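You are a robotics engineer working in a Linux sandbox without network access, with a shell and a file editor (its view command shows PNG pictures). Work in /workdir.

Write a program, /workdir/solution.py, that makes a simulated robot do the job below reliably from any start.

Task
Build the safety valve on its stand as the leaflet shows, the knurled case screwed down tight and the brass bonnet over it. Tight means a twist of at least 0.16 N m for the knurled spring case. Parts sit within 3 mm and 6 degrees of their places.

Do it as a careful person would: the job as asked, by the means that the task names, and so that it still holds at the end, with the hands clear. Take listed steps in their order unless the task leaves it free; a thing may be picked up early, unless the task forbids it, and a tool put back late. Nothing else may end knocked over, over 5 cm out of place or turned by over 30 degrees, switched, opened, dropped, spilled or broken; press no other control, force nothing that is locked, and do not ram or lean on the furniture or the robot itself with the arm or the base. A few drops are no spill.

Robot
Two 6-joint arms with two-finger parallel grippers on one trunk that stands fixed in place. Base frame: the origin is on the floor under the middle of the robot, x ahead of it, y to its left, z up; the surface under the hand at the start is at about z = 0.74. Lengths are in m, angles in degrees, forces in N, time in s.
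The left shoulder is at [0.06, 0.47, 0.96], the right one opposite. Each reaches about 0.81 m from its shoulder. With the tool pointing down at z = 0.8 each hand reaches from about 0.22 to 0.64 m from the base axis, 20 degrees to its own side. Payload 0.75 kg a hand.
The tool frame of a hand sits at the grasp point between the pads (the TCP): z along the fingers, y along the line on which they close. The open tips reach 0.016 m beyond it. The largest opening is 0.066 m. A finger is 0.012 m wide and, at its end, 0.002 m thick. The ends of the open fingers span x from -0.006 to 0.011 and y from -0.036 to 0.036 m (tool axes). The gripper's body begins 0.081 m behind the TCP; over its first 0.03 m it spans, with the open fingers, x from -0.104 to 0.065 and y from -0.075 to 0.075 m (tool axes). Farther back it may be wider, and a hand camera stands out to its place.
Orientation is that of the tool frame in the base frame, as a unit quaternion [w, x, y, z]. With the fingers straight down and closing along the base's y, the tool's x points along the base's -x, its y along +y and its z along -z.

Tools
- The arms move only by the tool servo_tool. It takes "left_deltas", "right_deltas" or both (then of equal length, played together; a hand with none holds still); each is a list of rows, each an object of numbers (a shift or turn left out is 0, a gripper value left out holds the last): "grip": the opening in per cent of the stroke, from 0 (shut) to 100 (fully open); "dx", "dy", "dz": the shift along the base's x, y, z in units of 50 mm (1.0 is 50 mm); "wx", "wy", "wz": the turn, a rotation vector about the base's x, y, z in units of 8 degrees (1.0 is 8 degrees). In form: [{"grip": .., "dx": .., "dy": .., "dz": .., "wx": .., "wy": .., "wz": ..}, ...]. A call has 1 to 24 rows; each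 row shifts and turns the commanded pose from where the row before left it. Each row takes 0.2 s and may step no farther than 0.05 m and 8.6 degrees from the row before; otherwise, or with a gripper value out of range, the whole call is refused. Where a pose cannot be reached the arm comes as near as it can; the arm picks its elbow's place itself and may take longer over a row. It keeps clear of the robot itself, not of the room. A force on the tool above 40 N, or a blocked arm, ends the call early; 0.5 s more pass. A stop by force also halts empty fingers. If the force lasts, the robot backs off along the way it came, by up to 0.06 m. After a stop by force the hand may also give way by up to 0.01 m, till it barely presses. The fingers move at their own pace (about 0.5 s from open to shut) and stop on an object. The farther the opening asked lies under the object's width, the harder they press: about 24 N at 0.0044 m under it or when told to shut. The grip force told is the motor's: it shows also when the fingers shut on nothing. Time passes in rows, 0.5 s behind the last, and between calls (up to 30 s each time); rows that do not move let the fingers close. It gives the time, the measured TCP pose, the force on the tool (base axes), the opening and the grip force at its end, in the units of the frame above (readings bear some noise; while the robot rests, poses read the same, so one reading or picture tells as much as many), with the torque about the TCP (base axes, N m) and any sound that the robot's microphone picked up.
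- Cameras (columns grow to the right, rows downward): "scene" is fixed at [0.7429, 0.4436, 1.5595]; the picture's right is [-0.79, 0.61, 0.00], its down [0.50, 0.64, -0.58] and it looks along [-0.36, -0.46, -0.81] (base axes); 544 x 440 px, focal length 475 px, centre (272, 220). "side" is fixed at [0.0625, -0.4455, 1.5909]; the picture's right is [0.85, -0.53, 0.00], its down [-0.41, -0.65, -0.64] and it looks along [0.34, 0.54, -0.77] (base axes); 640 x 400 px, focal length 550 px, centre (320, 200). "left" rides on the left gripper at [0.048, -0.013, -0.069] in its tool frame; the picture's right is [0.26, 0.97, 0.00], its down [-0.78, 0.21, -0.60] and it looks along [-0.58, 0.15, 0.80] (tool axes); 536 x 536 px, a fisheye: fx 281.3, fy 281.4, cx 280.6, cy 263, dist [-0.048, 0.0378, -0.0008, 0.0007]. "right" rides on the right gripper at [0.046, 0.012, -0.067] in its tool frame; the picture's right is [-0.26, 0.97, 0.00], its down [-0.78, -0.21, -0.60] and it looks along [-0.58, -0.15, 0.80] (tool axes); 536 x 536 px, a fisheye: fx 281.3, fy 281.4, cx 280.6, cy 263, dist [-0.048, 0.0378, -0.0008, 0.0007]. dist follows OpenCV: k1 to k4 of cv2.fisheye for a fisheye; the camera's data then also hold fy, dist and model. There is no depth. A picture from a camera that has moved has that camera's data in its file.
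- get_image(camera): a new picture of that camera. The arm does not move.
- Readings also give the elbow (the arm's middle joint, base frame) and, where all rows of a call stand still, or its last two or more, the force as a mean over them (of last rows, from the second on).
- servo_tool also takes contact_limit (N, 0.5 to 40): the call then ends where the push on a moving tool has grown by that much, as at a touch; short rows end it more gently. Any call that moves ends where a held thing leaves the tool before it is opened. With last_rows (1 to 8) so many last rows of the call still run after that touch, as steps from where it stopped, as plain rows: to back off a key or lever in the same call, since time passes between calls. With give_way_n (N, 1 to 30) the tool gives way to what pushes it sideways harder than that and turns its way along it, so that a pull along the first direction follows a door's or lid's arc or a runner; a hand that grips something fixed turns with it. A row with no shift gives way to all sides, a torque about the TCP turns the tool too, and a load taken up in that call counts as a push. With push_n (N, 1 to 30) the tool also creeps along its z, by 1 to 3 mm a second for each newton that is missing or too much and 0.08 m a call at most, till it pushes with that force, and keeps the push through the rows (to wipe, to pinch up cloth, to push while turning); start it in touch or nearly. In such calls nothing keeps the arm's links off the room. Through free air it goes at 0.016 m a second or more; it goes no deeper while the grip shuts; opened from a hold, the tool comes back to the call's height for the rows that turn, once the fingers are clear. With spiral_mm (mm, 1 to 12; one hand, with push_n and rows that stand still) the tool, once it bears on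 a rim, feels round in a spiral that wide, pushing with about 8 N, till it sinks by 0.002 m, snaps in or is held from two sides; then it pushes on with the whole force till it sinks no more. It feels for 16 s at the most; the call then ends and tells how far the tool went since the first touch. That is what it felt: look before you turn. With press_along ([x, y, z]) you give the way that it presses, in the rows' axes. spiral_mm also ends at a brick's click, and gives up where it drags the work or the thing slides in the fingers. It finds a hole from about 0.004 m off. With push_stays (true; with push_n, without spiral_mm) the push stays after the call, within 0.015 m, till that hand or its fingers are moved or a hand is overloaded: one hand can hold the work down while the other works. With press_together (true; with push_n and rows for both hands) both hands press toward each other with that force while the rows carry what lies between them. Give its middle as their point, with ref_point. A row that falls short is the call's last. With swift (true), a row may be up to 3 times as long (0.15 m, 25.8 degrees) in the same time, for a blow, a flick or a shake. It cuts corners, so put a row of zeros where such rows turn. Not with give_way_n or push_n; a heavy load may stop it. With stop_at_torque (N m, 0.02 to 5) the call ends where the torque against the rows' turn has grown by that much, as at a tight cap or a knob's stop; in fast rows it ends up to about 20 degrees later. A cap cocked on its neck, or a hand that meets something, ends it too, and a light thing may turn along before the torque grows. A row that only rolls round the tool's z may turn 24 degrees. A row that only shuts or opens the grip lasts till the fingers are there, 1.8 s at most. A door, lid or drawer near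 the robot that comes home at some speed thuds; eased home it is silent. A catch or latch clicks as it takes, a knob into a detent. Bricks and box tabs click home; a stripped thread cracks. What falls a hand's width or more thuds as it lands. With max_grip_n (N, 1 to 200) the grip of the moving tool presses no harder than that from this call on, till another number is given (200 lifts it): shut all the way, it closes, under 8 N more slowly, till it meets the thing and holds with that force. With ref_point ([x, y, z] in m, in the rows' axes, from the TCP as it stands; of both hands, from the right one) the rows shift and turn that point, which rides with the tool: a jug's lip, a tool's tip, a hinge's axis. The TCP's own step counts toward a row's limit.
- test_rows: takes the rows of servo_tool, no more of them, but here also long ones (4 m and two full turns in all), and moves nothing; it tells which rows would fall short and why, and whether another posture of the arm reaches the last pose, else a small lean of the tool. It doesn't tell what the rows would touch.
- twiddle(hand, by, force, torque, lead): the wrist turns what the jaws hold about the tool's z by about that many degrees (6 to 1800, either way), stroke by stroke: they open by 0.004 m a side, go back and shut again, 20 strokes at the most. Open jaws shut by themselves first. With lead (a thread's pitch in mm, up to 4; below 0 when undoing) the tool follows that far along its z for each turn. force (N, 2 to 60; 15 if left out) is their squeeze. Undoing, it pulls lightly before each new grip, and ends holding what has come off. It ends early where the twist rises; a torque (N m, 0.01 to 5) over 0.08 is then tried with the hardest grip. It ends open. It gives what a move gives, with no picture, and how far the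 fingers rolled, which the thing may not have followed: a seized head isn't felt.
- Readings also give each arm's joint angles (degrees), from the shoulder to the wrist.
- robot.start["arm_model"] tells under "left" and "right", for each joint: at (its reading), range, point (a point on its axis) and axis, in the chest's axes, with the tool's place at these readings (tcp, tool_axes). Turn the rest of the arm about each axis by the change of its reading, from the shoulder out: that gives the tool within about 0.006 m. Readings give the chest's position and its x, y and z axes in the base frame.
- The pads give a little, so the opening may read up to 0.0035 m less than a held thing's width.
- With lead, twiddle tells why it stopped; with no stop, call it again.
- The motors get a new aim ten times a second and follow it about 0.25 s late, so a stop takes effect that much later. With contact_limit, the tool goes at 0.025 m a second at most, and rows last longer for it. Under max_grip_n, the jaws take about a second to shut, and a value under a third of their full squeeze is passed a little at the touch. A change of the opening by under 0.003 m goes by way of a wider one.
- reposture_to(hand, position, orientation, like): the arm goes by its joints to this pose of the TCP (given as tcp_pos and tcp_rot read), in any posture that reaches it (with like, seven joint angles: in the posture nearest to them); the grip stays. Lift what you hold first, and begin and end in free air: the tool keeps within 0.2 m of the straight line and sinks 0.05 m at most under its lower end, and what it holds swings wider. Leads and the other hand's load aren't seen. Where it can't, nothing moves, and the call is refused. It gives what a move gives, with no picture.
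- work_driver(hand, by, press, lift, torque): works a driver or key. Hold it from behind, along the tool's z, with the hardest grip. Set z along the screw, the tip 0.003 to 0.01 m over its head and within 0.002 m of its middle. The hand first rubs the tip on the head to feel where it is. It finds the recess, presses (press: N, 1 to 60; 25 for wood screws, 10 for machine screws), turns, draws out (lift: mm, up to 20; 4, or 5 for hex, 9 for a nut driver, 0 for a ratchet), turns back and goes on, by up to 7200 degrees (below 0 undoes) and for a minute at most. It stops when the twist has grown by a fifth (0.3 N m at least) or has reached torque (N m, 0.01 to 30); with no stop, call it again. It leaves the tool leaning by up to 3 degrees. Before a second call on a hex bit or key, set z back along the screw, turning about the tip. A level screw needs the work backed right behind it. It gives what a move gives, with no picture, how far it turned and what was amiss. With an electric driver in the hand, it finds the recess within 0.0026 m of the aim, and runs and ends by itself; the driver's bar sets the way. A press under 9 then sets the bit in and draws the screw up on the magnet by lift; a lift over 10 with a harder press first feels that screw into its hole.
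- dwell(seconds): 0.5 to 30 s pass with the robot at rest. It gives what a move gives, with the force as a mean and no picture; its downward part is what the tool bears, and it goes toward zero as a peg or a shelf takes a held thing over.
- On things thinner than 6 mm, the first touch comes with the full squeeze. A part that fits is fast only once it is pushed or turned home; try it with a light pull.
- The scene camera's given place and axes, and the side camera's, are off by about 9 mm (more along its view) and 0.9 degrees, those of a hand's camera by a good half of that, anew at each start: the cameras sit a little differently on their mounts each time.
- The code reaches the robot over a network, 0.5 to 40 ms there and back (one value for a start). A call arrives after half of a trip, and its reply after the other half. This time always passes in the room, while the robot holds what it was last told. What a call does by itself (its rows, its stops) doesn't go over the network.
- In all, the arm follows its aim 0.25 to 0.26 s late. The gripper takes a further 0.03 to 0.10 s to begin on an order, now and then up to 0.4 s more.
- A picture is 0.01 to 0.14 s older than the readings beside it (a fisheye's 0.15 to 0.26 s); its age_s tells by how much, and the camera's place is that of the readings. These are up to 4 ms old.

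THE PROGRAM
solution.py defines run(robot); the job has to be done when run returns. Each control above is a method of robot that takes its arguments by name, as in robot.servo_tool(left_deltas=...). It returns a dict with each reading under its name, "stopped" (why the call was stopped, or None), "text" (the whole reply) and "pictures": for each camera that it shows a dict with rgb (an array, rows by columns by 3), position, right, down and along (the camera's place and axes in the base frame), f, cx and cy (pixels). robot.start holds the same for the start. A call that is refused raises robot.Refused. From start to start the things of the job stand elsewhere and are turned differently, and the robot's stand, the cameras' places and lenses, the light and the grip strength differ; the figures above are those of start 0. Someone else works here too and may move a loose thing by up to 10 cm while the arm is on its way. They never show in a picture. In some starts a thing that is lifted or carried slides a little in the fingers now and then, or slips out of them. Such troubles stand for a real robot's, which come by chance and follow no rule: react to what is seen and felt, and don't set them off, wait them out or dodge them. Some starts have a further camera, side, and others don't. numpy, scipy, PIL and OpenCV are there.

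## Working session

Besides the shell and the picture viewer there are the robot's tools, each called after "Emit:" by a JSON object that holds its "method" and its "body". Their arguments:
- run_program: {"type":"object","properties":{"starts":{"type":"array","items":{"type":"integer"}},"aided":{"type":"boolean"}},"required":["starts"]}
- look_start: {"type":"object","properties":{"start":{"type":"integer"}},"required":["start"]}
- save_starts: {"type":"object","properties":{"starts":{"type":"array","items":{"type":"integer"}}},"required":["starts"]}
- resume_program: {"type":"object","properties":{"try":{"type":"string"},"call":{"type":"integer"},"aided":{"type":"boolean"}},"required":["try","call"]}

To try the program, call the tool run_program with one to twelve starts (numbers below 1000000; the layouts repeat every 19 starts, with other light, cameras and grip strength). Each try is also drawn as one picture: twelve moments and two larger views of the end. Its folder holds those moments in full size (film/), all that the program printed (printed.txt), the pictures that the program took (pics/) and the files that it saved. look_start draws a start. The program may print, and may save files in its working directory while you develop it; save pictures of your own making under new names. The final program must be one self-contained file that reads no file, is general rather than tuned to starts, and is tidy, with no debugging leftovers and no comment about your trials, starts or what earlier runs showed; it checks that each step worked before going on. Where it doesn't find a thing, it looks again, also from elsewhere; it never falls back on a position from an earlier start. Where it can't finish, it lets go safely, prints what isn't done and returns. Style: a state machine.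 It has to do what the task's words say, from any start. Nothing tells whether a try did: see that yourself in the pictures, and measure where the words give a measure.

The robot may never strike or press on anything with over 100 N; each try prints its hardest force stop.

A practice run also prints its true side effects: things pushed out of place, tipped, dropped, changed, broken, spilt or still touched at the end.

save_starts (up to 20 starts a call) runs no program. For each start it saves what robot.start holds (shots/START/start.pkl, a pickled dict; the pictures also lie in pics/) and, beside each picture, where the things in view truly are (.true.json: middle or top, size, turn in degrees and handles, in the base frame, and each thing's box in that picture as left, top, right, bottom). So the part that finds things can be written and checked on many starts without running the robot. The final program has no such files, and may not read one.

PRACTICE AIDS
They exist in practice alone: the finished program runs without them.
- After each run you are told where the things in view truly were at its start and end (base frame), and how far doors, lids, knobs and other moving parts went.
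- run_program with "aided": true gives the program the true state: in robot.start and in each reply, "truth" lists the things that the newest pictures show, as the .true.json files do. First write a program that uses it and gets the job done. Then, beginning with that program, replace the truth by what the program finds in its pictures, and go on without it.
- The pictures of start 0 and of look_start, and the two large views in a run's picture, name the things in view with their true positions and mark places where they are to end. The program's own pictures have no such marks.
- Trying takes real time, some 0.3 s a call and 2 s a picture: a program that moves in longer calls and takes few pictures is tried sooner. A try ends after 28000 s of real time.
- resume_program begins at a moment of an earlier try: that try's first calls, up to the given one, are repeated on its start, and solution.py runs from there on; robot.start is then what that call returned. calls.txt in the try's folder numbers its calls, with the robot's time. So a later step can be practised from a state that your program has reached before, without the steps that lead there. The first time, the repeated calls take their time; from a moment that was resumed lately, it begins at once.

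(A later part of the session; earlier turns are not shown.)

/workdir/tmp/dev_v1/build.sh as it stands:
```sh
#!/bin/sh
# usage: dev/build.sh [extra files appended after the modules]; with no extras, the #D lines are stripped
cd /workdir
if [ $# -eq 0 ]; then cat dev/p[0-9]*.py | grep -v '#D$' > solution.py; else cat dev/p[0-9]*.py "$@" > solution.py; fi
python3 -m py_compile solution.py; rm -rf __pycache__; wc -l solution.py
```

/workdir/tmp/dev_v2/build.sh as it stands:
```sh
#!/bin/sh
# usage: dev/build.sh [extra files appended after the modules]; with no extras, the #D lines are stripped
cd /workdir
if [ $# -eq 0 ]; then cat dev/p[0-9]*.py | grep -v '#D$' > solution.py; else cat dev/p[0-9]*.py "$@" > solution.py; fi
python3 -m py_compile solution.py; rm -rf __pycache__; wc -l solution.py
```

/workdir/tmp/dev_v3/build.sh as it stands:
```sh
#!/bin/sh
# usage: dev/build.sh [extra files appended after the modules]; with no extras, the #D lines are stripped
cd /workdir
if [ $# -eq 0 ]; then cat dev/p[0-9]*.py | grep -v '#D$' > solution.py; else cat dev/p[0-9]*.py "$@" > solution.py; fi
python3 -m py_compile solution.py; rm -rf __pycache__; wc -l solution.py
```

```bash
cd /workdir; cat dev/p6_arm.py dev/p7_plan.py
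```

```text
# ---------------------------------------------------------------- moving an arm

class Mishap(Exception):
    """A step did not go as it should."""


class Arm:
    """Moves one hand to true poses. Joint friction is led against, and what is left is taken out by the readings."""
    STROKE = 0.066
    PLAY = np.array([0.18, 0.72, 0.35, 0.12, 0.15, 0.3]) * DEG
    SAG = np.array([0, 0, -0.6, 0, 0, 0]) * DEG

    def __init__(self, robot, side, calibration):
        self.robot, self.side, self.calibration, self.linkage = robot, side, calibration, Linkage(side)
        self.mount, self.trim, self.outward = None, Pose(), np.sign(self.linkage.shoulder[1])
        self.note(robot.start)
        self.forget_command()

    def note(self, reply):
        self.reply, self.q, self.opening = reply, self.linkage.joints(reply), reply[self.side + '_gripper_width']
        return reply

    def forget_command(self):
        """After a call that the robot has steered or cut short, its command lies about where the hand is."""
        self.aim = self.led = self.q
        self.command = self.linkage.forward(self.q)
        self.way, self.offset, self.nudge = np.zeros(6), np.zeros(6), np.zeros(3)
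        self.in_force = self.offset, self.nudge

    @property
    def tool(self):
        return self.trim @ self.calibration.tool(self.linkage, self.q)

    @property
    def twist(self):
        """The torque against a clockwise roll of the tool, the wrist's friction included."""
        return -float(self.linkage.forward(self.q).axis @ self.reply[self.side + '_moment'])

    def joints(self, tool):
        return self.calibration.joints(self.linkage, self.trim.inv @ tool)

    def rows_to(self, q):
        goal = self.linkage.forward(q)
        lever = goal.axis * Linkage.HAND
        goal = Pose(goal.p + self.offset[:3] + np.cross(self.nudge, lever), rot(self.offset[3:] + self.nudge) @ goal.R)
        led = q + wrap(self.linkage.inverse(goal) - q)
        self.way = np.clip(self.way + (led - self.led) / (0.1 * DEG), -1, 1)
        command = self.linkage.forward(led + self.way * self.PLAY + self.SAG)
        step = np.r_[(command.p - self.command.p) / 0.05, rot_vector(command.R @ self.command.R.T) / (8 * DEG)]
        self.aim, self.led, self.command, self.in_force = q, led, command, (self.offset, self.nudge)
        count = int(max(np.linalg.norm(step[:3]), np.linalg.norm(step[3:])) / 0.95) + 1
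        return [dict(zip(('dx', 'dy', 'dz', 'wx', 'wy', 'wz'), map(float, step / count)))] * count

    def follow(self, path, **options):
        """Runs through a list of joint aims. Returns why the robot stopped early, or None."""
        self.way = self.way / 2
        rows = [row for q in path for row in self.rows_to(q)]
        for first in range(0, len(rows), 24):
            stopped = self.note(self.robot.servo_tool(**{self.side + '_deltas': rows[first:first + 24]}, **options))['stopped']
            if stopped:
                self.forget_command()
                return stopped
        return None

    def line(self, target, pace):
        """Joint aims on the straight way to a true pose, about pace apart."""
        start, end = self.linkage.forward(self.aim), self.linkage.forward(self.joints(target))
        turn = rot_vector(end.R @ start.R.T)
        count = int(max(np.linalg.norm(end.p - start.p), 0.2 * np.linalg.norm(turn)) / pace) + 1
        return [self.linkage.inverse(Pose(start.p + (end.p - start.p) * share, rot(turn * share) @ start.R))
                for share in np.arange(1, count + 1) / count]

    def sweep(self, start, end):
        """Joint aims from one posture to another, slow at both ends."""
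        span = max(np.abs((end - start) / [4, 4, 5, 6, 6, 7]).max() / DEG, 1)
        shares = np.arange(1, int(span) + 3) / (int(span) + 2)
        return [start + (end - start) * (0.6 * share + 0.2 * (1 - np.cos(np.pi * share))) for share in shares]

    def travel(self, path):
        """A move through free air, from which the arm's standing error is learnt."""
        self.nudge = np.zeros(3)
        stopped = self.follow(path)
        if stopped:
            raise Mishap(f'the {self.side} arm was stopped: {stopped}')
        goal, here = self.linkage.forward(self.aim), self.linkage.forward(self.q)
        miss = np.r_[goal.p - here.p, rot_vector(goal.R @ here.R.T)]
        if np.linalg.norm(miss[:3]) > 0.04:
            self.forget_command()
            raise Mishap(f'the {self.side} arm fell short of its aim')
        self.offset = self.offset + 0.7 * miss

    def lean_by(self, miss, point):
        """Has the wrist take up the level part of a point's miss. Returns the rest."""
        lever = self.tool(point) - self.tool(-Linkage.HAND * UP)
        turn = 0.7 * np.cross(UP, miss) / lever[2]
        self.nudge = self.nudge + turn
        return (miss - np.cross(turn, lever)) * UP

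    def lower(self, target, point, heights, limit=14):
        """Comes straight down toward the target by these stops above it. Returns how high above it the point stands.

        The point rides with the tool. Its miss at each stop is taken into the next move.
        """
        for height in heights:
            stop = target.shifted(height * UP)
            if height > 0.01 and (self.tool(point) - stop(point))[2] < 3 * MM:
                continue
            stopped = self.follow(self.line(stop, 5 * MM), contact_limit=limit)
            miss = stop(point) - self.tool(point)
            if stopped or miss[2] < -5 * MM:
                break
            if height >= 0:
                self.offset = self.offset + 0.75 * np.r_[miss if np.hypot(*miss[:2]) > 2.5 * MM else self.lean_by(miss, point), 0, 0, 0]
        return (self.tool(point) - target(point))[2]

    def centre(self, target, point, within=0.6 * MM):
        """Brings the point over its target by the wrist alone. Returns whether it got near enough."""
        self.offset, self.nudge = self.in_force
        for tolerance in within * np.linspace(1, 3, 12):
            miss = target(point) - self.tool(point)
            if np.hypot(*miss[:2]) < tolerance:
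                return True
            self.lean_by(miss, point)
            if np.linalg.norm(self.nudge) > 3 * DEG or self.follow([self.aim]):
                break
        self.offset, self.nudge = self.in_force
        return False

    def grip(self, opening):
        share = float(np.clip(100 * opening / self.STROKE, 0, 100))
        if self.note(self.robot.servo_tool(**{self.side + '_deltas': [{'grip': share}]}))['stopped']:
            self.forget_command()
            self.note(self.robot.servo_tool(**{self.side + '_deltas': [{'grip': share}]}))

    def picture(self):
        self.note(self.robot.dwell(seconds=0.5))
        return View(self.robot.get_image(camera=self.side)['pictures'][self.side], self.opening)


# ---------------------------------------------------------------- what is known about the table

class Scene:
    """The stand, the leaflet and the parts, as they were last seen."""
    # The height of each part's foot, in mm: where the close fit begins, where it comes to rest, and where it belongs.
    ENTRIES = {SPINDLE: 36, SPRING: 96, COLLAR: 96, CASE: 40, BONNET: 86}
    LANDINGS = {SPINDLE: 24, SPRING: 41, COLLAR: 71, CASE: 30.2, BONNET: 24}
    SEATS = {**LANDINGS, CASE: 24.2}
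    PITCH = 1.5 * MM

    def __init__(self):
        self.calibration, self.leaflet, self.places, self.bare = Calibration(), None, {}, np.zeros((0, 3))

    @property
    def stand(self):
        return self.calibration.stand

    def on_valve(self, part, heights=LANDINGS):
        return self.stand @ Pose(UP * (heights[part] * MM + part.height / 2))

    def floor(self, point):
        return TABLE_Z + BENCH.floor(self.stand.inv(point))

    def parts(self, without=None):
        return [(part, place) for part, place in self.places.items() if part is not without]

    def distance(self, points, without=None):
        """How far each point is from the robot's trunk and everything on the table."""
        solids = [(TRUNK, Pose()), (BENCH, self.stand)] + self.parts(without) + [(LEAFLET, self.leaflet)] * (self.leaflet is not None)
        return np.min([solid.distance(place.inv(points)) for solid, place in solids], 0)

    def free_spots(self, part, near):
        """A few places with room for the part, apart from each other, the nearest to a point first."""
        spots = self.bare[self.distance(self.bare + 0.008 * UP) > part.height / 2 + 0.03]
        chosen = []
        for spot in spots[np.argsort(np.linalg.norm((spots - near)[:, :2], axis=1))]:
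            if all(np.linalg.norm(spot - other) > 0.06 for other in chosen):
                chosen.append(spot)
        return chosen[:4]


# ---------------------------------------------------------------- planning grasps

@cache
def hand_points(opening):
    """Points on the hand at this opening (tool frame), and the room that each should be given."""
    rows = []
    for back in (0, 4, 9, 15, 22, 30, 40, 50, 60, 72, 86):
        taper = min(back, 70)
        rows += [(x, side * (opening / MM / 2 + y), 16 - back, min(1 + back / 12, 5)) for side in (-1, 1)
                 for x in np.linspace(-2.4 - 0.365 * taper, 7.4 + 0.27 * taper, 3 + back // 25)
                 for y in (0.1 * taper, 2.2 + 0.435 * taper)]
    across = np.linspace(-1, 1, 5)
    rows += [(x, y, z, 6) for x in (-22, 0, 22) for y in np.linspace(-76, 76, 11) for z in (-73, -96)]
    rows += [(x, 28 * y, z, 5) for x, z in ((38, -76), (53, -69), (65, -78), (56, -91)) for y in across]
    rows += [(x, 31 * y, z, 6) for x, z in ((-40, -115), (-62, -116), (-83, -106), (-104, -95), (-118, -116), (-95, -127)) for y in across]
    rows += [(0, 0, z, 45) for z in (-130, -165, -200)]
    rows = np.array(rows) * MM
    return rows[:, :3], rows[:, 3]


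def cheapest(options):
    """Of tuples that begin with a cost, the one that costs least."""
    return min(options, key=lambda option: option[0])


def by_cost(options):
    return sorted((option for option in options if np.isfinite(option[0])), key=lambda option: option[0])


class Grasp:
    """A way to take a part: the arm, the tool's pose, the part's pose in the tool frame and the opening to come with."""
    # Where along each part the pads may go, in mm from its foot. The first, deepest hold is the safest.
    STATIONS = {SPINDLE: (33, 43), SPRING: (13, 20), COLLAR: (4.6,), CASE: (24, 46), BONNET: (34,)}

    def __init__(self, arm, part, station, tool, hold):
        self.arm, self.part, self.station, self.tool, self.hold = arm, part, station, tool, hold
        self.opening = self.tightness = None

    @classmethod
    def width(cls, part):
        return 2 * np.interp(cls.STATIONS[part][-1] * MM - part.height / 2, *part.profile.T[::-1])

    @classmethod
    def opened(cls, part, gap):
        return min(cls.width(part) + 2 * gap, Arm.STROKE)

    @staticmethod
    def nominal_hold(part, station, slant):
        """The part between the pads, its axis slanted against the fingers about the line on which they close."""
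        pad = Fingers.PAD + [0 if part is CASE else 2.5 * MM, 0, 0]
        return Pose(pad, rot_y(np.pi - slant)) @ Pose(UP * (part.height / 2 - station * MM))

    def spun(self, angle):
        """The tool's pose after a clockwise turn about the upright through the part."""
        centre = self.tool(self.hold.p)
        return Pose(centre, rot_z(-angle)) @ Pose(-centre) @ self.tool


class Planner:
    """Chooses poses for the hands that are within reach and clear of everything on the table."""
    OVER_ALL = TABLE_Z + 0.112
    BETWEEN_ARMS = np.array([0.31, 0, TABLE_Z])
    SPINS = np.arange(-180, 180, 15) * DEG
    SLANTS = np.r_[0, 180, np.outer([1, -1], [10, 20, 30, 37, 45, 52, 60, 75, 90, 105, 120, 135, 150]).ravel()] * DEG
    HALF_STROKE = 60 * DEG

    def __init__(self, scene, arms):
        self.scene, self.arms, self.failed = scene, arms, []

    @staticmethod
    def lift(tool, load=()):
        """How far the tool must rise for the hand and its load to pass over everything."""
        lowest = min([tool(hand_points(0.03)[0])[:, 2].min()]
                     + [(tool @ hold).p[2] - part.rest_height(angle_between((tool @ hold).axis, UP)) for part, hold in load])
        return max(Planner.OVER_ALL - lowest, 0)

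    @staticmethod
    def posture(arm, tool):
        """How awkward a pose is for the arm's joints. Infinite where it can't be reached."""
        q = arm.joints(tool)
        if arm.linkage.margin(q) < 0:
            return np.inf
        return (max(0, 62 * DEG - q[2]) / (28 * DEG)) ** 2 + (max(0, 30 * DEG - q[4]) / (20 * DEG)) ** 2 + 0.04 * q[5] ** 2 + 0.15 * q[3] ** 2

    def strain(self, arm, tool, lift):
        """The cost of working in a pose, coming from that much above it. Poses like one that went wrong cost more."""
        failures = sum(np.linalg.norm(tool.p - other.p) < 0.03 and np.linalg.norm(tool.change_to(other)[3:]) < 25 * DEG
                       for other in self.failed)
        return (angle_between(tool.axis, -UP) / (28 * DEG)) ** 2 + (tool.R[2, 1] / 0.25) ** 2 + 3 * failures \
            + self.posture(arm, tool) + self.posture(arm, tool.shifted(lift * UP))

    def crowding(self, tool, opening, lift, without=None):
        """How tight it is for the hand on its way down to a pose. Infinite where it would touch something."""
        points, room = hand_points(opening)
        points = tool(points)
        if (points[:, 2] - room).min() < TABLE_Z - 0.5 * MM:
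            return np.inf
        gap = (self.scene.distance(points, without) - room).min()
        if gap >= 0:
            heights = np.r_[np.arange(0, min(lift, 0.05), 0.005), np.arange(min(lift, 0.05), lift + 0.015, 0.015)]
            gap = (self.scene.distance(points + heights[:, None, None] * UP, without) - room).min()
        return np.inf if gap < 0 else 0.8 * max(0, 1 - gap / 0.006)

    def grasps(self, part, place, stations=None, slants=SLANTS):
        """All the ways to take the part where it is, with their costs, not yet checked for room."""
        tips = hand_points(Grasp.opened(part, 6 * MM))[0][:24]
        found = []
        for axis in [place.axis] if part.handed else [place.axis, -place.axis]:
            pose = axis_pose(place.p, axis)
            for slant, spin in grid(slants, self.SPINS):
                R = pose.R @ rot_z(spin) @ rot_y(slant - np.pi)
                if R[2, 2] > -np.cos(57 * DEG) or abs(R[2, 1]) > 0.4:
                    continue
                for rank, station in enumerate(stations or Grasp.STATIONS[part]):
                    tool = Pose(pose.p - R @ Grasp.nominal_hold(part, station, slant).p, R)
                    rise = max(0, self.scene.floor(place.p) + 1.3 * MM - tool(tips)[:, 2].min())
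                    if rise < 5 * MM:
                        tool = tool.shifted(rise * UP)
                        hold = tool.inv @ pose
                        lift = self.lift(tool, [(part, hold)])
                        found += [(self.strain(arm, tool, lift) + rank, Grasp(arm, part, station, tool, hold)) for arm in self.arms]
        return by_cost(found)

    def make_room(self, grasp, without=None):
        """Chooses the opening to come with, once for each grasp. Returns the cost of the tightness."""
        if grasp.tightness is None:
            lift = self.lift(grasp.tool, [(grasp.part, grasp.hold)])
            for penalty, gap in enumerate(np.array([9, 6, 4, 2.5]) * MM):
                grasp.opening = Grasp.opened(grasp.part, gap)
                grasp.tightness = self.crowding(grasp.tool, grasp.opening, lift, without) + 0.1 * penalty ** 2
                if np.isfinite(grasp.tightness):
                    break
        return grasp.tightness

    def setting(self, arm, part, hold, goal):
        """The cost of bringing the held part to the goal, and the best pose of the tool for it."""
        options = []
        for spin in self.SPINS:
            tool = goal @ Pose(R=rot_z(spin)) @ axis_pose(hold.p, hold.axis).inv
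            if tool.axis[2] < -np.cos(58 * DEG) and abs(tool.R[2, 1]) < 0.3:
                lift = self.lift(tool, [(part, hold)])
                options.append((self.strain(arm, tool, lift), lift, tool))
        best = np.inf, None
        for cost, lift, tool in by_cost(options):
            if cost >= best[0]:
                break
            best = cheapest([best, (cost + self.crowding(tool, Grasp.opened(part, 7 * MM), lift, part), tool)])
        return best

    def transfer(self, grasps, goal, without=None, worst=np.inf):
        """The cost of bringing a part to the goal, and the best of these grasps for it; None where all cost the worst or more."""
        best, settings = (worst, None), {}
        for cost, grasp in grasps:
            if cost >= best[0]:
                break
            key = grasp.arm.side, grasp.station, tuple(np.round(grasp.hold.axis, 2) + 0)
            if cost + settings.get(key, 0) < best[0] and cost + self.make_room(grasp, without) < best[0]:
                if key not in settings:
                    settings[key] = self.setting(grasp.arm, grasp.part, grasp.hold, goal)[0]
                best = cheapest([best, (cost + settings[key] + grasp.tightness, grasp)])
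        return best

    @staticmethod
    def rests(part, spots):
        """The poses in which the part can be put down at these spots."""
        attitudes = [(0, 0)] + [(part.lying_tilt * DEG, turn * DEG) for turn in range(0, 360, 30) if part is not COLLAR]
        return [Pose(spot + UP * part.rest_height(tilt), rot_z(turn) @ rot_y(tilt)) for spot in spots for tilt, turn in attitudes]

    def relay(self, part, grasps, worst):
        """The best of these grasps for bringing a part to a free spot on its way to the valve, and how it is to rest there."""
        best = worst, None, None
        for rest in self.rests(part, self.scene.free_spots(part, self.BETWEEN_ARMS)):
            cost, grasp = self.transfer(grasps, rest, worst=best[0])
            if grasp:
                onward, possible = self.transfer(self.grasps(part, rest), self.scene.on_valve(part), part, best[0] - cost)
                best = (cost + onward, grasp, rest) if possible else best
        return best[1:]

    def shove(self, part):
        """The best way to push a part to where it has more room: an arm, and its tool's first and last poses."""
        place, options = self.scene.places[part], []
        skin, steps = place(part.rims[:, :3]), np.array([0.012, 0.025, 0.04, 0.055])
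        for way in (rot_z(heading)[:, 0] for heading in self.SPINS):
            if self.scene.distance(skin + 1.5 * MM * UP + steps[:, None, None] * way, part).min() <= 0:
                continue
            gain = min(self.scene.distance(place.p + steps[-1] * way + 0.03 * UP, part), 0.06)
            for gap in (0.009, 0.02):
                tip = place.p + way * (((skin - place.p) @ way).min() - gap)
                tip[2] = max(self.scene.floor(tip + step * way) for step in (-0.006, *steps)) + 4 * MM
                for arm in self.arms:
                    for slope, turn in grid([0, 15, 30], range(-135, 136, 45)) * DEG:
                        R = self.leaning(arm, tip, slope, turn)
                        start = Pose(tip - R @ Fingers.TIP, R)
                        cost = self.strain(arm, start, self.lift(start)) + self.posture(arm, start.shifted(way * (gap + steps[-1])))
                        options.append((cost - 150 * gain, arm, start, [start.shifted(way * (gap + step)) for step in steps]))
        for _, arm, start, onward in by_cost(options):
            if np.isfinite(self.crowding(start, 0.0, self.lift(start))) \
                    and all(np.isfinite(self.crowding(tool, 0.0, self.lift(tool), part)) for tool in onward):
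                return arm, start, onward[-1]
        raise Mishap(f'there is no way to take the {part.name}')

    def screwing(self, place):
        """The best grasp for turning the case on the valve: the tool's pose is that of the middle of a stroke."""
        best = np.inf, None
        for cost, grasp in self.grasps(CASE, place, Grasp.STATIONS[CASE][-1:], np.array([0, -12, 12, -20, 20, -30, 30]) * DEG):
            tools = [grasp.spun(share * self.HALF_STROKE) for share in (-1, -0.5, 0.5, 1)]
            lift = self.lift(grasp.tool)
            cost += max(self.strain(grasp.arm, tool, lift) for tool in tools) + 8 * abs(grasp.hold.axis[0])
            if cost < best[0] and abs(grasp.arm.joints(grasp.tool)[5]) < np.pi / 2:
                best = cheapest([best, (cost + max(self.crowding(tool, Grasp.opened(CASE, 8 * MM), lift) for tool in tools), grasp)])
        return best[1]

    @staticmethod
    def leaning(arm, target, slope, turn):
        """The tool's axes when it points down, leaning away from its shoulder by the slope, and rolled by the turn."""
        return rot_z(np.arctan2(*(target - arm.linkage.shoulder)[1::-1])) @ rot_y(np.pi - slope) @ rot_z(turn)

    def viewpoint(self, arm, target, distance, turn=0, lean=0):
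        """A pose from which the hand's camera sees the target under the fingers, or None."""
        points, room = hand_points(Arm.STROKE)
        for slope in (lean + np.arange(0, 41, 8)) * DEG:
            R = self.leaning(arm, target, slope, turn * DEG)
            tool = Pose(target - distance * R[:, 2], R)
            tool = tool.shifted(self.lift(tool) * UP)
            if self.posture(arm, tool) < 0.6 + 0.2 * (slope / (24 * DEG)) ** 2 and (self.scene.distance(tool(points)) - room).min() > 0.005:
                return tool
        return None

    def path(self, arm, target, load=()):
        """Joint aims to a pose above everything: straight up, and then across."""
        here = arm.calibration.tool(arm.linkage, arm.aim)
        points, room = hand_points(Arm.STROKE)
        for extra in (0, 0.02, 0.05):
            start, end = (arm.joints(tool.shifted((self.lift(tool, load) + extra) * UP)) for tool in (here, target))
            for pull in (None, 0, 0.04, 0.08, 0.14):
                middle = arm.calibration.tool(arm.linkage, (start + end) / 2)
                middle = arm.joints(middle.shifted([-(pull or 0), 0, 2 * self.lift(middle, load)]))
                sweep = arm.sweep(start, end) if pull is None else arm.sweep(start, middle) + arm.sweep(middle, end)
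                tools = [arm.calibration.tool(arm.linkage, q) for q in sweep]
                if all(self.lift(tool, load) < 0.005 and (self.scene.distance(tool(points)) - room).min() > 0 for tool in tools):
                    rise = self.lift(here, load) + extra
                    up = arm.line(here.shifted(rise * UP), 0.018) if rise > 0.003 else []
                    return up + sweep + (arm.sweep(end, arm.joints(target)) if extra else [])
        raise Mishap('there is no free way for the hand')
```

```bash
cd /workdir; cat dev/p8_look.py dev/dbg.py dev/inj.py dev/tr.sh dev/sub.py
```

```text
# ---------------------------------------------------------------- looking about

class Workplace:
    """Moves the hands over the table, one at a time, and keeps the scene true to what their cameras see.

    A shot is a view with the tool's pose and the camera's pose on the tool.
    """
    DOUBTFUL, GOOD, SURE = 0.3, 0.55, 0.72
    SPOTS = grid(np.arange(0.16, 0.7, 0.003), np.arange(-0.52, 0.48, 0.003), [TABLE_Z])
    LOOKOUTS = grid([0.3, 0.5], [-0.4, -0.2, 0, 0.2, 0.36], [TABLE_Z])

    def __init__(self, robot):
        self.robot, self.scene = robot, Scene()
        self.arms = [Arm(robot, side, self.scene.calibration) for side in ('right', 'left')]
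        self.planner = Planner(self.scene, self.arms)
        self.arm, self.load, self.built, self.hints = None, [], [], {}

    def park(self, arm):
        arm.trim = Pose()
        arm.travel(self.planner.path(arm, Pose([0.3, 0.45 * arm.outward, 1.0], rot_y(np.pi))))

    def go(self, arm, tool):
        """Brings a hand to a pose, or as far over it as is above everything, the other hand being out of the way."""
        if self.arm not in (None, arm):
            self.park(self.arm)
        self.arm, arm.trim = arm, Pose()
        arm.travel(self.planner.path(arm, tool, self.load))

    def rise(self):
        lift = self.planner.lift(self.arm.tool, self.load)
        if lift > 3 * MM:
            self.arm.travel(self.arm.line(self.arm.tool.shifted(lift * UP), 0.012))

    def fit_stand(self, arm, view, start=None):
        """Fits the stand in a view, from where it is expected or from a rough pose."""
        calibration, camera = self.scene.calibration, arm.tool @ arm.mount
        in_hand = [(solid, arm.tool @ place) for solid, place in [(view.fingers, Pose())] + self.load]
        sight = Sight(view, Pose(), [(solid, camera.inv @ place) for solid, place in in_hand + self.scene.parts()])
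        if start and not calibration.sightings:
            calibration.values[:3] = *start.p[:2], rot_vector(start.R)[2]
        expected, slopes, noise = calibration.expectation(arm.linkage, arm.q, arm.mount)
        prior = np.linalg.inv(slopes @ calibration.covariance @ slopes.T + noise)
        fit = Fit(BENCH, [sight], expected, prior, (12, 10, 8) * bool(start) + (6, 4, 3, 2, 2), start and camera.inv @ start)
        trace('   register', arm.side, bool(start), fit.count, fit.support, expected.change_to(fit.place) * np.repeat([1e3, 1 / DEG], 3))  #D
        return fit

    def register(self, arm, view):
        """Improves the calibration by the stand in a view, and trims the tool's pose to it. Returns whether that worked."""
        calibration, arm.trim = self.scene.calibration, Pose()
        fit = self.fit_stand(arm, view)
        if fit.support < 0.45 or fit.count < 50:
            return False
        calibration.add(arm.linkage, arm.q, arm.mount, fit)
        expected, _, noise = calibration.expectation(arm.linkage, arm.q, arm.mount)
        seen = expected.changed(np.linalg.solve(fit.info + np.linalg.inv(noise), fit.info @ expected.change_to(fit.place)))
        arm.trim = self.scene.stand @ seen.inv @ arm.mount.inv @ arm.tool.inv
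        return True

    def calibrate(self, arm, view):
        """Finds the camera on the hand, and the stand before it. Returns whether both worked."""
        arm.mount, arm.trim = find_mount([view], arm.linkage.forward(arm.q).inv @ view.camera), Pose()
        if not arm.mount:
            return False
        rough = search_stand(Sight(view, arm.tool @ arm.mount, [(view.fingers, arm.tool)]))
        rough = max((rough, rough @ Pose(R=rot_z(np.pi))), key=lambda start: self.fit_stand(arm, view, start).support)
        fit = self.fit_stand(arm, view, rough)
        if fit.support < 0.56 or fit.count < 180:
            return False
        self.scene.calibration.add(arm.linkage, arm.q, arm.mount, fit)
        return True

    def look(self):
        view = self.arm.picture()
        self.register(self.arm, view)
        return view, self.arm.tool, self.arm.mount

    def look_at(self, target, distance, turn=0, lean=0):
        """Takes a shot of a place with whichever hand suits it. Returns a list of it, empty where none can."""
        options = [(arm, self.planner.viewpoint(arm, target, distance, turn, lean)) for arm in self.arms]
        options = [(angle_between(tool.axis, -UP) + 0.3 * (arm is not self.arm), arm, tool) for arm, tool in options if tool]
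        if not options:
            return []
        self.go(*cheapest(options)[1:])
        return [self.look()]

    def look_round(self, spot, distance):
        spot = np.r_[spot[:2], TABLE_Z]
        return [shot for turn, lean in ((-50, 0), (0, 25), (50, 0)) for shot in self.look_at(spot, distance, turn, lean)]

    def sights(self, shots, part=None):
        """Shots as sights of one part, with the fingers and all other things as what may hide it."""
        things = [(BENCH, self.scene.stand)] + self.scene.parts(part)
        return [Sight(view, tool @ mount, [(view.fingers, tool)] + things) for view, tool, mount in shots]

    def search(self, part, shots, near=None, reach=0.16, enough=SURE):
        """Searches the shots for a loose part. Notes its place where the match is good enough, else a hint. Returns the match."""
        spots = self.SPOTS if near is None else self.SPOTS[np.linalg.norm((self.SPOTS - near)[:, :2], axis=1) < reach]
        if self.scene.leaflet:
            spots = spots[LEAFLET.distance(self.scene.leaflet.inv(spots)) > 0]
        if not shots or not len(spots):
            return 0.0
        search = PartSearch(part, self.sights(shots, part))
        place, quality = search.on_table(self.scene.stand, spots, (0, part.lying_tilt))
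        if quality < 0.78:
            odd_place, odd_quality = search.on_table(self.scene.stand, spots, (25, 48, 70) + (115, 180) * part.handed)
            if odd_quality > quality + 0.07:
                place, quality = odd_place, odd_quality
        trace('search', part.name, quality, place and (place.p * 1e3, place.axis))  #D
        if quality > enough:
            self.scene.places[part] = place
        if quality > self.DOUBTFUL:
            self.hints[part] = place.p
        return quality

    def remeasure(self, part, shots):
        """Fits a loose part where it was last seen. Returns the fit and its quality."""
        search = PartSearch(part, self.sights(shots, part))
        fit = search.at_rest(self.scene.stand, self.scene.places[part], (8, 6, 4, 3, 2, 2))
        trace('remeasure', part.name, search.quality(fit), fit.count, fit.support, (fit.place.p - self.scene.places[part].p) * 1e3, angle_between(self.scene.places[part].axis, fit.place.axis) / DEG)  #D
        return fit, search.quality(fit)

    def lose(self, part):
        self.hints[part] = self.scene.places.pop(part).p

    def review(self, shots, spot):
        """Checks that the loose parts round a spot are still where they were. Returns those that are not."""
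        gone = []
        for part, place in self.scene.parts():
            if shots and part not in self.built and np.linalg.norm((place.p - spot)[:2]) < 0.15:
                fit, quality = self.remeasure(part, shots)
                if fit.count > 50 and quality < self.DOUBTFUL:
                    self.lose(part)
                    gone.append(part)
        return gone

    def hunt(self, part):
        """Looks for a loose part, first where it is likeliest, then all over the table. Returns whether it is found."""
        hint = self.hints.get(part, self.scene.stand.p)
        for spot in [hint, *sorted(self.LOOKOUTS, key=lambda spot: np.linalg.norm(spot - hint))]:
            shots = self.look_round(spot, 0.18)
            for other in self.review(shots, spot):
                self.search(other, shots, spot)
            if self.DOUBTFUL < self.search(part, shots, spot) <= self.SURE:
                self.search(part, self.look_round(self.hints[part], 0.1), self.hints[part], 0.03, self.GOOD)
            if part in self.scene.places:
                return True
        return False


import pickle as _pk, time as _tm, io as _io, base64 as _b64, builtins as _bi
np.set_printoptions(precision=2, suppress=True, linewidth=200)
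_run, _trace, _states = run, [], []
def trace(*a):
    _trace.append(' '.join(f'{x:.2f}' if isinstance(x, (float, np.floating)) else str(x) for x in a))
def print(*a):
    trace('PRINT', *a); _bi.print(*a)
class _Cap(BaseException): pass
class _Rec:
    def __init__(s, robot):
        s._r, s.start, s.Refused, s.log, s.base, s.drop = robot, robot.start, robot.Refused, [], 0, None
    def __getattr__(s, name):
        f = getattr(s._r, name)
        def call(**kw):
            side = next((k for k in kw if k.endswith('_deltas')), None)
            if s.drop is not None and side and len(kw[side]) >= 3:
                rows = [dict(w) for w in kw[side]]; i = min(int(s.drop[0] * len(rows)), len(rows) - 1)
                rows[i]['grip'] = s.drop[1]; kw = {**kw, side: rows}; s.drop = None; trace('INJECTED drop')
                f(**kw); r = f(**{side: [{'grip': 0}]}); s.log.append((name, kw, r)); s.log.append((name, {side: [{'grip': 0}]}, r)); return r
            r = f(**kw); s.log.append((name, kw, r))
            if r.get('t', 0) > s.start['t'] + CAP: raise _Cap()
            if r.get('stopped'): trace('   [stopped', s.base + len(s.log), r['stopped'][:110], ']')
            if name == 'get_image': trace('   [pic', sum(n == 'get_image' for n, _, _ in s.log), 'call', s.base + len(s.log), ']')
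            return r
        return call
def _names():
    return {k: v for k, v in globals().items() if not k.startswith('_') and (isinstance(v, type) or type(v).__name__ in ('Lathe', 'Bench', 'Leaflet'))}
def _dump(job):
    ids = {id(v): k for k, v in _names().items()}; ids[id(job.robot)] = 'robot'
    class P(_pk.Pickler):
        def persistent_id(s, o):
            if isinstance(o, np.ndarray) and o.size > 50000: return 'big'
            if isinstance(o, dict) and 'text' in o: return 'reply'
            return ids.get(id(o))
    f = _io.BytesIO(); P(f).dump(job.__dict__); return f.getvalue()
def _load(data, robot):
    class U(_pk.Unpickler):
        def persistent_load(s, k): return robot if k == 'robot' else None if k == 'big' else robot.start if k == 'reply' else globals()[k]
    return U(_io.BytesIO(data)).load()
_STATES = 'begin find_stand survey choose locate plan move_neighbour shove approach take carry insert put_aside set_down inspect tighten recover withdraw'.split()
def _wrap(name):
    f = getattr(Job, name)
    def state(self):
        n = self.robot.base + len(self.robot.log)
        if name not in ('choose', 'take', 'approach'): trace(f'== {name} call {n}', self.part.name if self.part else '', f't={([0] + [r["t"] for _, _, r in self.robot.log[-3:] if "t" in r])[-1]:.0f} cpu={_tm.process_time() - _T0:.0f}')
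        _states.append((n, name, _dump(self)))
        todo = INJECT.get(self.part.name) if self.part else None
        if todo and name == todo[0][0]: self.robot.drop = (todo.pop(0)[1], min(100, (Grasp.width(self.part) + 0.014) / 0.066 * 100))
        return f(self)
    state.__name__ = name
    setattr(Job, name, state)
for _n in _STATES:
    if hasattr(Job, _n): _wrap(_n)
RESUME, CAP, INJECT = None, 1100, {}
def run(robot):
    global _T0
    rec = _Rec(robot); _T0 = _tm.process_time()
    try:
        if RESUME:
            rec.base = RESUME[0]
            job = Job(rec); job.__dict__.update(_load(_b64.b64decode(RESUME[2]), rec))
            if 'experiment' in globals(): experiment(job)
            else:
                job.begin = getattr(job, RESUME[1]); job.run()
        elif 'experiment' in globals(): experiment(Job(rec))
        else: _run(rec)
    except _Cap: print('TIME CAP')
    finally:
        _bi.print('cpu', round(_tm.process_time() - _T0))
        open('trace.txt', 'w').write('\n'.join(_trace) + '\n')
        _pk.dump((dict(robot.start), rec.log), open('log.pkl', 'wb')); _pk.dump(_states, open('states.pkl', 'wb'))

CAP = 1700
import random as _rnd
_inner = run
def run(robot):
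    _rnd.seed(str(robot.start['left_tcp_pos']) + str(robot.start['right_joint angles']))
    INJECT.clear(); INJECT.update({p.name: [_rnd.choice([('take', .7), ('take', .95), ('carry', .3), ('carry', .5), ('carry', .7)])] for p in PARTS})
    _inner(robot)
#!/bin/sh
# usage: tr.sh RUN [from,to] : the trace without picture/register lines
grep -v '\[pic\|register' /workdir/runs/$1/trace.txt | sed 's/array//g; s/np.float64//g; s/\([0-9]\.[0-9][0-9]\)[0-9]*/\1/g' | cut -c1-160 | sed -n "${2:-1,\$}p"
def sub(f,a,b,n=1):
    s=open(f'/workdir/dev/{f}.py').read(); assert s.count(a)==n,(f,a,s.count(a)); open(f'/workdir/dev/{f}.py','w').write(s.replace(a,b))
def cut(f,a,b,new):
    s=open(f'/workdir/dev/{f}.py').read(); i=s.index(a); j=s.index(b,i); open(f'/workdir/dev/{f}.py','w').write(s[:i]+new+s[j:])
```

```bash
cd /workdir; cp -r dev tmp/dev_v4; dev/build.sh dev/dbg.py
```

```text
1867 solution.py
```

Emit:
{"method": "run_program", "body": {"starts": [7,8,9,10,11,14], "aided": true}}

```text
start 7: the program ran to its end; ended at 479 s after 311 calls; force stops 0; side effects: none; picture: runs/022_start7/film.png
truly, at the start (base frame, m): valve spindle middle [0.357, 0.11, 0.776], turned 43.0 degrees; valve spring middle [0.564, 0.125, 0.755], turned -3.0 degrees; spring collar middle [0.301, 0.181, 0.744], turned -155.0 degrees; brass bonnet middle [0.576, -0.104, 0.778], turned 64.0 degrees; knurled spring case middle [0.442, -0.07, 0.77], turned 111.0 degrees
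truly, at the end (base frame, m): valve spindle middle [0.455, 0.075, 0.8], turned 46.0 degrees; valve spring middle [0.455, 0.075, 0.796], turned -7.0 degrees; spring collar middle [0.455, 0.075, 0.816], turned -163.0 degrees; brass bonnet middle [0.455, 0.075, 0.802], turned 59.0 degrees; knurled spring case middle [0.455, 0.075, 0.795], turned 144.0 degrees; steam whistle middle [0.625, -0.565, 0.754], turned -82.0 degrees
truly, parts that move: card box left front ear turns from 90 (shut) to 0 (open) degrees: 0 at the start, 0 to 0 on the way, 0 at the end
insert: the bonnet did not go home
The valve is built; the case holds 0.27 N m.
cpu 36

start 8: the program ran to its end; ended at 637 s after 381 calls; force stops 0; side effects: none; picture: runs/022_start8/film.png
truly, at the start (base frame, m): valve spindle middle [0.31, -0.182, 0.776], turned 18.0 degrees; valve spring middle [0.305, 0.138, 0.755], turned 5.0 degrees; spring collar middle [0.325, 0.18, 0.744], turned 84.0 degrees; brass bonnet middle [0.515, -0.032, 0.778], turned 94.0 degrees; knurled spring case middle [0.473, -0.192, 0.77], turned 166.0 degrees; safety valve leaflet middle [0.726, -0.154, 0.873], turned -102.0 degrees
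truly, at the end (base frame, m): valve spindle middle [0.405, -0.075, 0.8], turned 25.0 degrees; valve spring middle [0.405, -0.076, 0.796], turned 56.0 degrees; spring collar middle [0.405, -0.076, 0.816], turned 18.0 degrees; brass bonnet middle [0.405, -0.075, 0.802], turned 127.0 degrees; knurled spring case middle [0.405, -0.075, 0.795], turned -174.0 degrees
insert: the bonnet did not go home
The valve is built; the case holds 0.24 N m.
cpu 77

start 9: the program ran to its end; ended at 531 s after 314 calls; force stops 0; side effects: none; picture: runs/022_start9/film.png
truly, at the start (base frame, m): valve spindle middle [0.253, 0.062, 0.776], turned -161.0 degrees; valve spring middle [0.338, 0.006, 0.755], turned -29.0 degrees; spring collar middle [0.489, 0.032, 0.744], turned 3.0 degrees; brass bonnet middle [0.43, -0.26, 0.778], turned -18.0 degrees; knurled spring case middle [0.514, -0.033, 0.77], turned 104.0 degrees
truly, at the end (base frame, m): valve spindle middle [0.405, -0.075, 0.8], turned 133.0 degrees; valve spring middle [0.405, -0.074, 0.796], turned -22.0 degrees; spring collar middle [0.405, -0.074, 0.816], turned -7.0 degrees; brass bonnet middle [0.405, -0.075, 0.802], turned -1.0 degrees; knurled spring case middle [0.405, -0.075, 0.795], turned 98.0 degrees
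approach: the spring is not where it was
The valve is built; the case holds 0.26 N m.
cpu 60

start 10: the program ran to its end; ended at 468 s after 290 calls; force stops 0; side effects: none; picture: runs/022_start10/film.png
truly, at the start (base frame, m): valve spindle middle [0.549, 0.041, 0.776], turned -126.0 degrees; valve spring middle [0.368, -0.139, 0.755], turned 158.0 degrees; spring collar middle [0.515, 0.14, 0.744], turned 35.0 degrees; brass bonnet middle [0.485, -0.146, 0.778], turned 7.0 degrees; knurled spring case middle [0.365, -0.221, 0.77], turned 146.0 degrees
truly, at the end (base frame, m): valve spindle middle [0.405, -0.025, 0.8], turned -142.0 degrees; valve spring middle [0.404, -0.024, 0.796], turned 153.0 degrees; spring collar middle [0.404, -0.025, 0.816], turned 21.0 degrees; brass bonnet middle [0.406, -0.025, 0.802], turned 18.0 degrees; knurled spring case middle [0.405, -0.025, 0.795], turned 151.0 degrees; steam whistle middle [0.575, -0.665, 0.754], turned -82.0 degrees
The valve is built; the case holds 0.25 N m.
cpu 55

start 11: the program ran to its end; ended at 501 s after 298 calls; force stops 0; side effects: none; picture: runs/022_start11/film.png
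truly, at the start (base frame, m): valve spindle middle [0.409, -0.167, 0.776], turned 33.0 degrees; valve spring middle [0.286, -0.027, 0.755], turned -154.0 degrees; spring collar middle [0.503, 0.187, 0.744], turned 124.0 degrees; brass bonnet middle [0.517, -0.177, 0.778], turned -143.0 degrees; knurled spring case middle [0.49, -0.015, 0.77], turned -40.0 degrees
truly, at the end (base frame, m): valve spindle middle [0.355, -0.025, 0.8], turned 54.0 degrees; valve spring middle [0.356, -0.025, 0.796], turned -112.0 degrees; spring collar middle [0.356, -0.025, 0.816], turned 98.0 degrees; brass bonnet middle [0.356, -0.026, 0.802], turned -101.0 degrees; knurled spring case middle [0.355, -0.025, 0.795], turned -20.0 degrees; steam whistle middle [0.525, -0.665, 0.754], turned -82.0 degrees
The valve is built; the case holds 0.26 N m.
cpu 67

start 14: the program ran to its end; ended at 486 s after 299 calls; force stops 0; side effects: none; picture: runs/022_start14/film.png
truly, at the start (base frame, m): valve spindle middle [0.407, -0.126, 0.776], turned -24.0 degrees; valve spring middle [0.252, 0.211, 0.755], turned 97.0 degrees; spring collar middle [0.477, 0.057, 0.744], turned 120.0 degrees; brass bonnet middle [0.487, -0.047, 0.778], turned -93.0 degrees; knurled spring case middle [0.344, -0.154, 0.77], turned -123.0 degrees; safety valve leaflet middle [0.704, 0.004, 0.873], turned -79.0 degrees
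truly, at the end (base frame, m): valve spindle middle [0.355, -0.025, 0.8], turned -17.0 degrees; valve spring middle [0.354, -0.025, 0.796], turned -174.0 degrees; spring collar middle [0.355, -0.026, 0.816], turned 109.0 degrees; brass bonnet middle [0.355, -0.025, 0.802], turned -108.0 degrees; knurled spring case middle [0.355, -0.025, 0.795], turned -104.0 degrees; steam whistle middle [0.525, -0.665, 0.754], turned -82.0 degrees
insert: the bonnet did not go home
The valve is built; the case holds 0.23 N m.
cpu 68
```

```bash
cd /workdir; for s in 7 8 14 10; do echo "#### $s"; dev/tr.sh 022_start$s | awk '/plan bonnet/{f=1} f' | cut -c1-170; done
```

```text
#### 7
plan bonnet right [-0.5   0.   -0.87] 34 66.00 [36.41 50.08 70.07 -3.82 28.54  4.34] goal [457.12  71.14 802.3 ] [0. 0. 1.]
remeasure bonnet 0.81 134 0.81 [0.42 0.01 0.03] 0.03
remeasure bonnet 0.82 133 0.82 [ 0.08  0.02 -0.01] 0.03
descend -0.89 [ 1.83 -0.26 63.69]
remeasure bonnet 0.82 133 0.82 [ 0.04 -0.02  0.11] 0.01
remeasure bonnet 0.81 133 0.81 [-0.01 -0.02 -0.03] 0.01
descend -0.13 [ 0.07  0.78 58.48]
descend -2.74 [-2.49 -1.06 -2.69]
take [-0.7  -0.4   5.03] [-0.5   0.01 -0.86] width 48.00 48.03 23.90
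hold 0.79 [ 0.65 -0.02 -0.65] [ 1.05  0.46 -0.59] width 48.00
== carry call 277 bonnet t=439 cpu=35
hold 0.71 [ 0.21 -0.06  0.51] [-0.17  0.11  0.1 ] width 48.00
== insert call 280 bonnet t=442 cpu=35
centred True [-0.79 -0.26 61.46] [1.17 0.14 0.  ]
seated [ 1.26  0.97 47.56] [-1.7, -1.2, -2.0] 48.00
PRINT insert: the bonnet did not go home
hold 0.71 [ 0.04 -0.03  0.37] [ 0.32 -0.12 -0.18] width 48.00
== carry call 289 bonnet t=452 cpu=35
hold 0.78 [-0.06  0.08 -0.89] [ 0.31 -0.02 -0.17] width 48.00
== insert call 292 bonnet t=456 cpu=36
centred True [ 0.47 -1.03 57.58] [ 0.28 -0.16  0.  ]
seated [0.12 0.03 0.4 ] [-1.6, -1.6, 0.6] 48.00
== inspect call 307 bonnet t=472 cpu=36
inspect bonnet 0.86 (([ 0.68,  0.42, -0.29]), (0.52))
== withdraw call 310 bonnet t=474 cpu=36
PRINT The valve is built; the case holds 0.27 N m.
#### 8
plan bonnet right [-0.34  0.   -0.94] 34 66.00 [43.29 56.11 54.12  0.18 50.47 11.62] goal [402.99 -72.26 802.3 ] [0. 0. 1.]
remeasure bonnet 0.87 120 0.87 [ 0.18  0.32 -0.46] 0.27
remeasure bonnet 0.86 120 0.86 [ 0.02  0.01 -0.  ] 0.01
descend -0.13 [ 0.41  0.51 65.26]
remeasure bonnet 0.87 123 0.87 [-0.1   0.07  0.06] 0.03
remeasure bonnet 0.87 124 0.87 [ 0.01  0.01 -0.01] 0.01
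descend -1.59 [ 0.04 -1.17 57.83]
descend -1.42 [-1.22 -0.9  -1.4 ]
take [0.42 0.04 5.16] [-0.34  0.   -0.94] width 47.80 48.03 32.40
hold 0.82 [ 0.43  0.02 -0.39] [ 0.72  0.2  -0.26] width 47.80
== carry call 353 bonnet t=602 cpu=75
hold 0.82 [0.04 0.05 0.08] [ 0.13 -0.04 -0.05] width 47.80
== insert call 356 bonnet t=606 cpu=76
centred True [-0.39  0.57 75.7 ] [ 0.58 -0.51  0.  ]
seated [ 1.75  2.06 60.23] [0.7, -0.3, -2.3] 47.80
PRINT insert: the bonnet did not go home
hold 0.83 [1.39 0.01 3.38] [ 0.03  0.11 -0.01] width 47.90
== carry call 364 bonnet t=615 cpu=76
hold 0.78 [ 0.11  0.09 -0.19] [-0.03  0.05  0.01] width 47.90
== insert call 367 bonnet t=618 cpu=76
centred True [ 0.04  0.54 66.12] [-0.17  0.17  0.  ]
seated [-0.07  0.72 -0.05] [-1.6, -1.9, 3.2] 47.90
== inspect call 377 bonnet t=630 cpu=76
inspect bonnet 0.81 (([-0.65, -0.12,  0.38]), (1.87))
== withdraw call 380 bonnet t=633 cpu=77
PRINT The valve is built; the case holds 0.24 N m.
#### 14
plan bonnet right [-0.17  0.   -0.98] 34 66.00 [44.27 56.29 51.53  0.93 62.38  1.67] goal [355.87 -24.04 802.3 ] [0. 0. 1.]
remeasure bonnet 0.90 95 0.90 [-0.2  -0.01 -2.3 ] 0.11
remeasure bonnet 0.91 93 0.91 [ 0.03  0.01 -0.02] 0.01
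descend -0.17 [ 0.34  0.48 65.92]
remeasure bonnet 0.92 94 0.92 [-0.17  0.21 -0.1 ] 0.02
remeasure bonnet 0.92 94 0.92 [-0.01  0.02 -0.  ] 0.01
descend -2.93 [-0.95 -1.18 57.18]
descend 0.13 [-0.    0.26  0.11]
take [ 2.   -0.2   5.83] [-0.18  0.   -0.98] width 47.70 48.03 32.90
hold 0.86 [-0.82  0.09 -2.07] [ 1.5   0.   -0.26] width 47.70
== carry call 270 bonnet t=453 cpu=66
hold 0.86 [ 0.06  0.01 -0.02] [-0.04  0.02  0.01] width 47.70
== insert call 273 bonnet t=456 cpu=67
centred True [-0.49 -0.12 76.02] [0. 0. 0.]
seated [-0.4   0.07 59.66] [-0.1, 1.3, -2.3] 47.70
PRINT insert: the bonnet did not go home
hold 0.87 [-0.03  0.    0.01] [ 0.17 -0.01 -0.03] width 47.70
== carry call 278 bonnet t=462 cpu=67
hold 0.86 [ 0.05 -0.02  0.  ] [-0.03  0.06  0.  ] width 47.70
== insert call 281 bonnet t=464 cpu=67
centred True [ 0.43 -0.12 65.6 ] [-0.26 -0.24  0.  ]
seated [-0.23  0.03  0.08] [-0.1, -0.7, 4.1] 47.70
== inspect call 295 bonnet t=479 cpu=67
inspect bonnet 0.82 (([ 0.3 ,  0.62, -0.41]), (0.10))
== withdraw call 298 bonnet t=482 cpu=68
PRINT The valve is built; the case holds 0.23 N m.
#### 10
plan bonnet right [-0.17  0.   -0.98] 34 66.00 [36.97 43.53 77.6  -0.63 51.3   5.66] goal [409.49 -24.35 802.3 ] [0. 0. 1.]
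remeasure bonnet 0.95 93 0.95 [ 0.55  0.42 -0.48] 0.15
remeasure bonnet 0.95 92 0.95 [-0.01 -0.    0.01] 0.00
descend 0.48 [-0.52  0.39 66.6 ]
remeasure bonnet 0.95 100 0.95 [-0.11 -0.1  -0.02] 0.03
remeasure bonnet 0.94 99 0.94 [-0.01 -0.01  0.  ] 0.00
descend 0.50 [-0.04 -1.22 60.61]
descend 0.80 [-1.15  0.85  0.77]
take [1.37 0.15 5.38] [-0.19  0.   -0.98] width 47.90 48.03 26.40
hold 0.83 [ 0.63  0.11 -0.61] [ 1.02  0.61 -0.18] width 47.90
== carry call 271 bonnet t=445 cpu=54
hold 0.83 [ 0.11  0.04 -0.  ] [ 0.1  -0.03 -0.02] width 47.90
== insert call 274 bonnet t=448 cpu=55
centred True [-0.17 -0.72 64.47] [-0.03 -0.06  0.  ]
seated [1.05 0.78 0.46] [-2.4, -3.5, 4.7] 47.90
== inspect call 286 bonnet t=462 cpu=55
inspect bonnet 0.84 (([0.59, 0.7 , 0.03]), (0.32))
== withdraw call 289 bonnet t=465 cpu=55
PRINT The valve is built; the case holds 0.25 N m.
```

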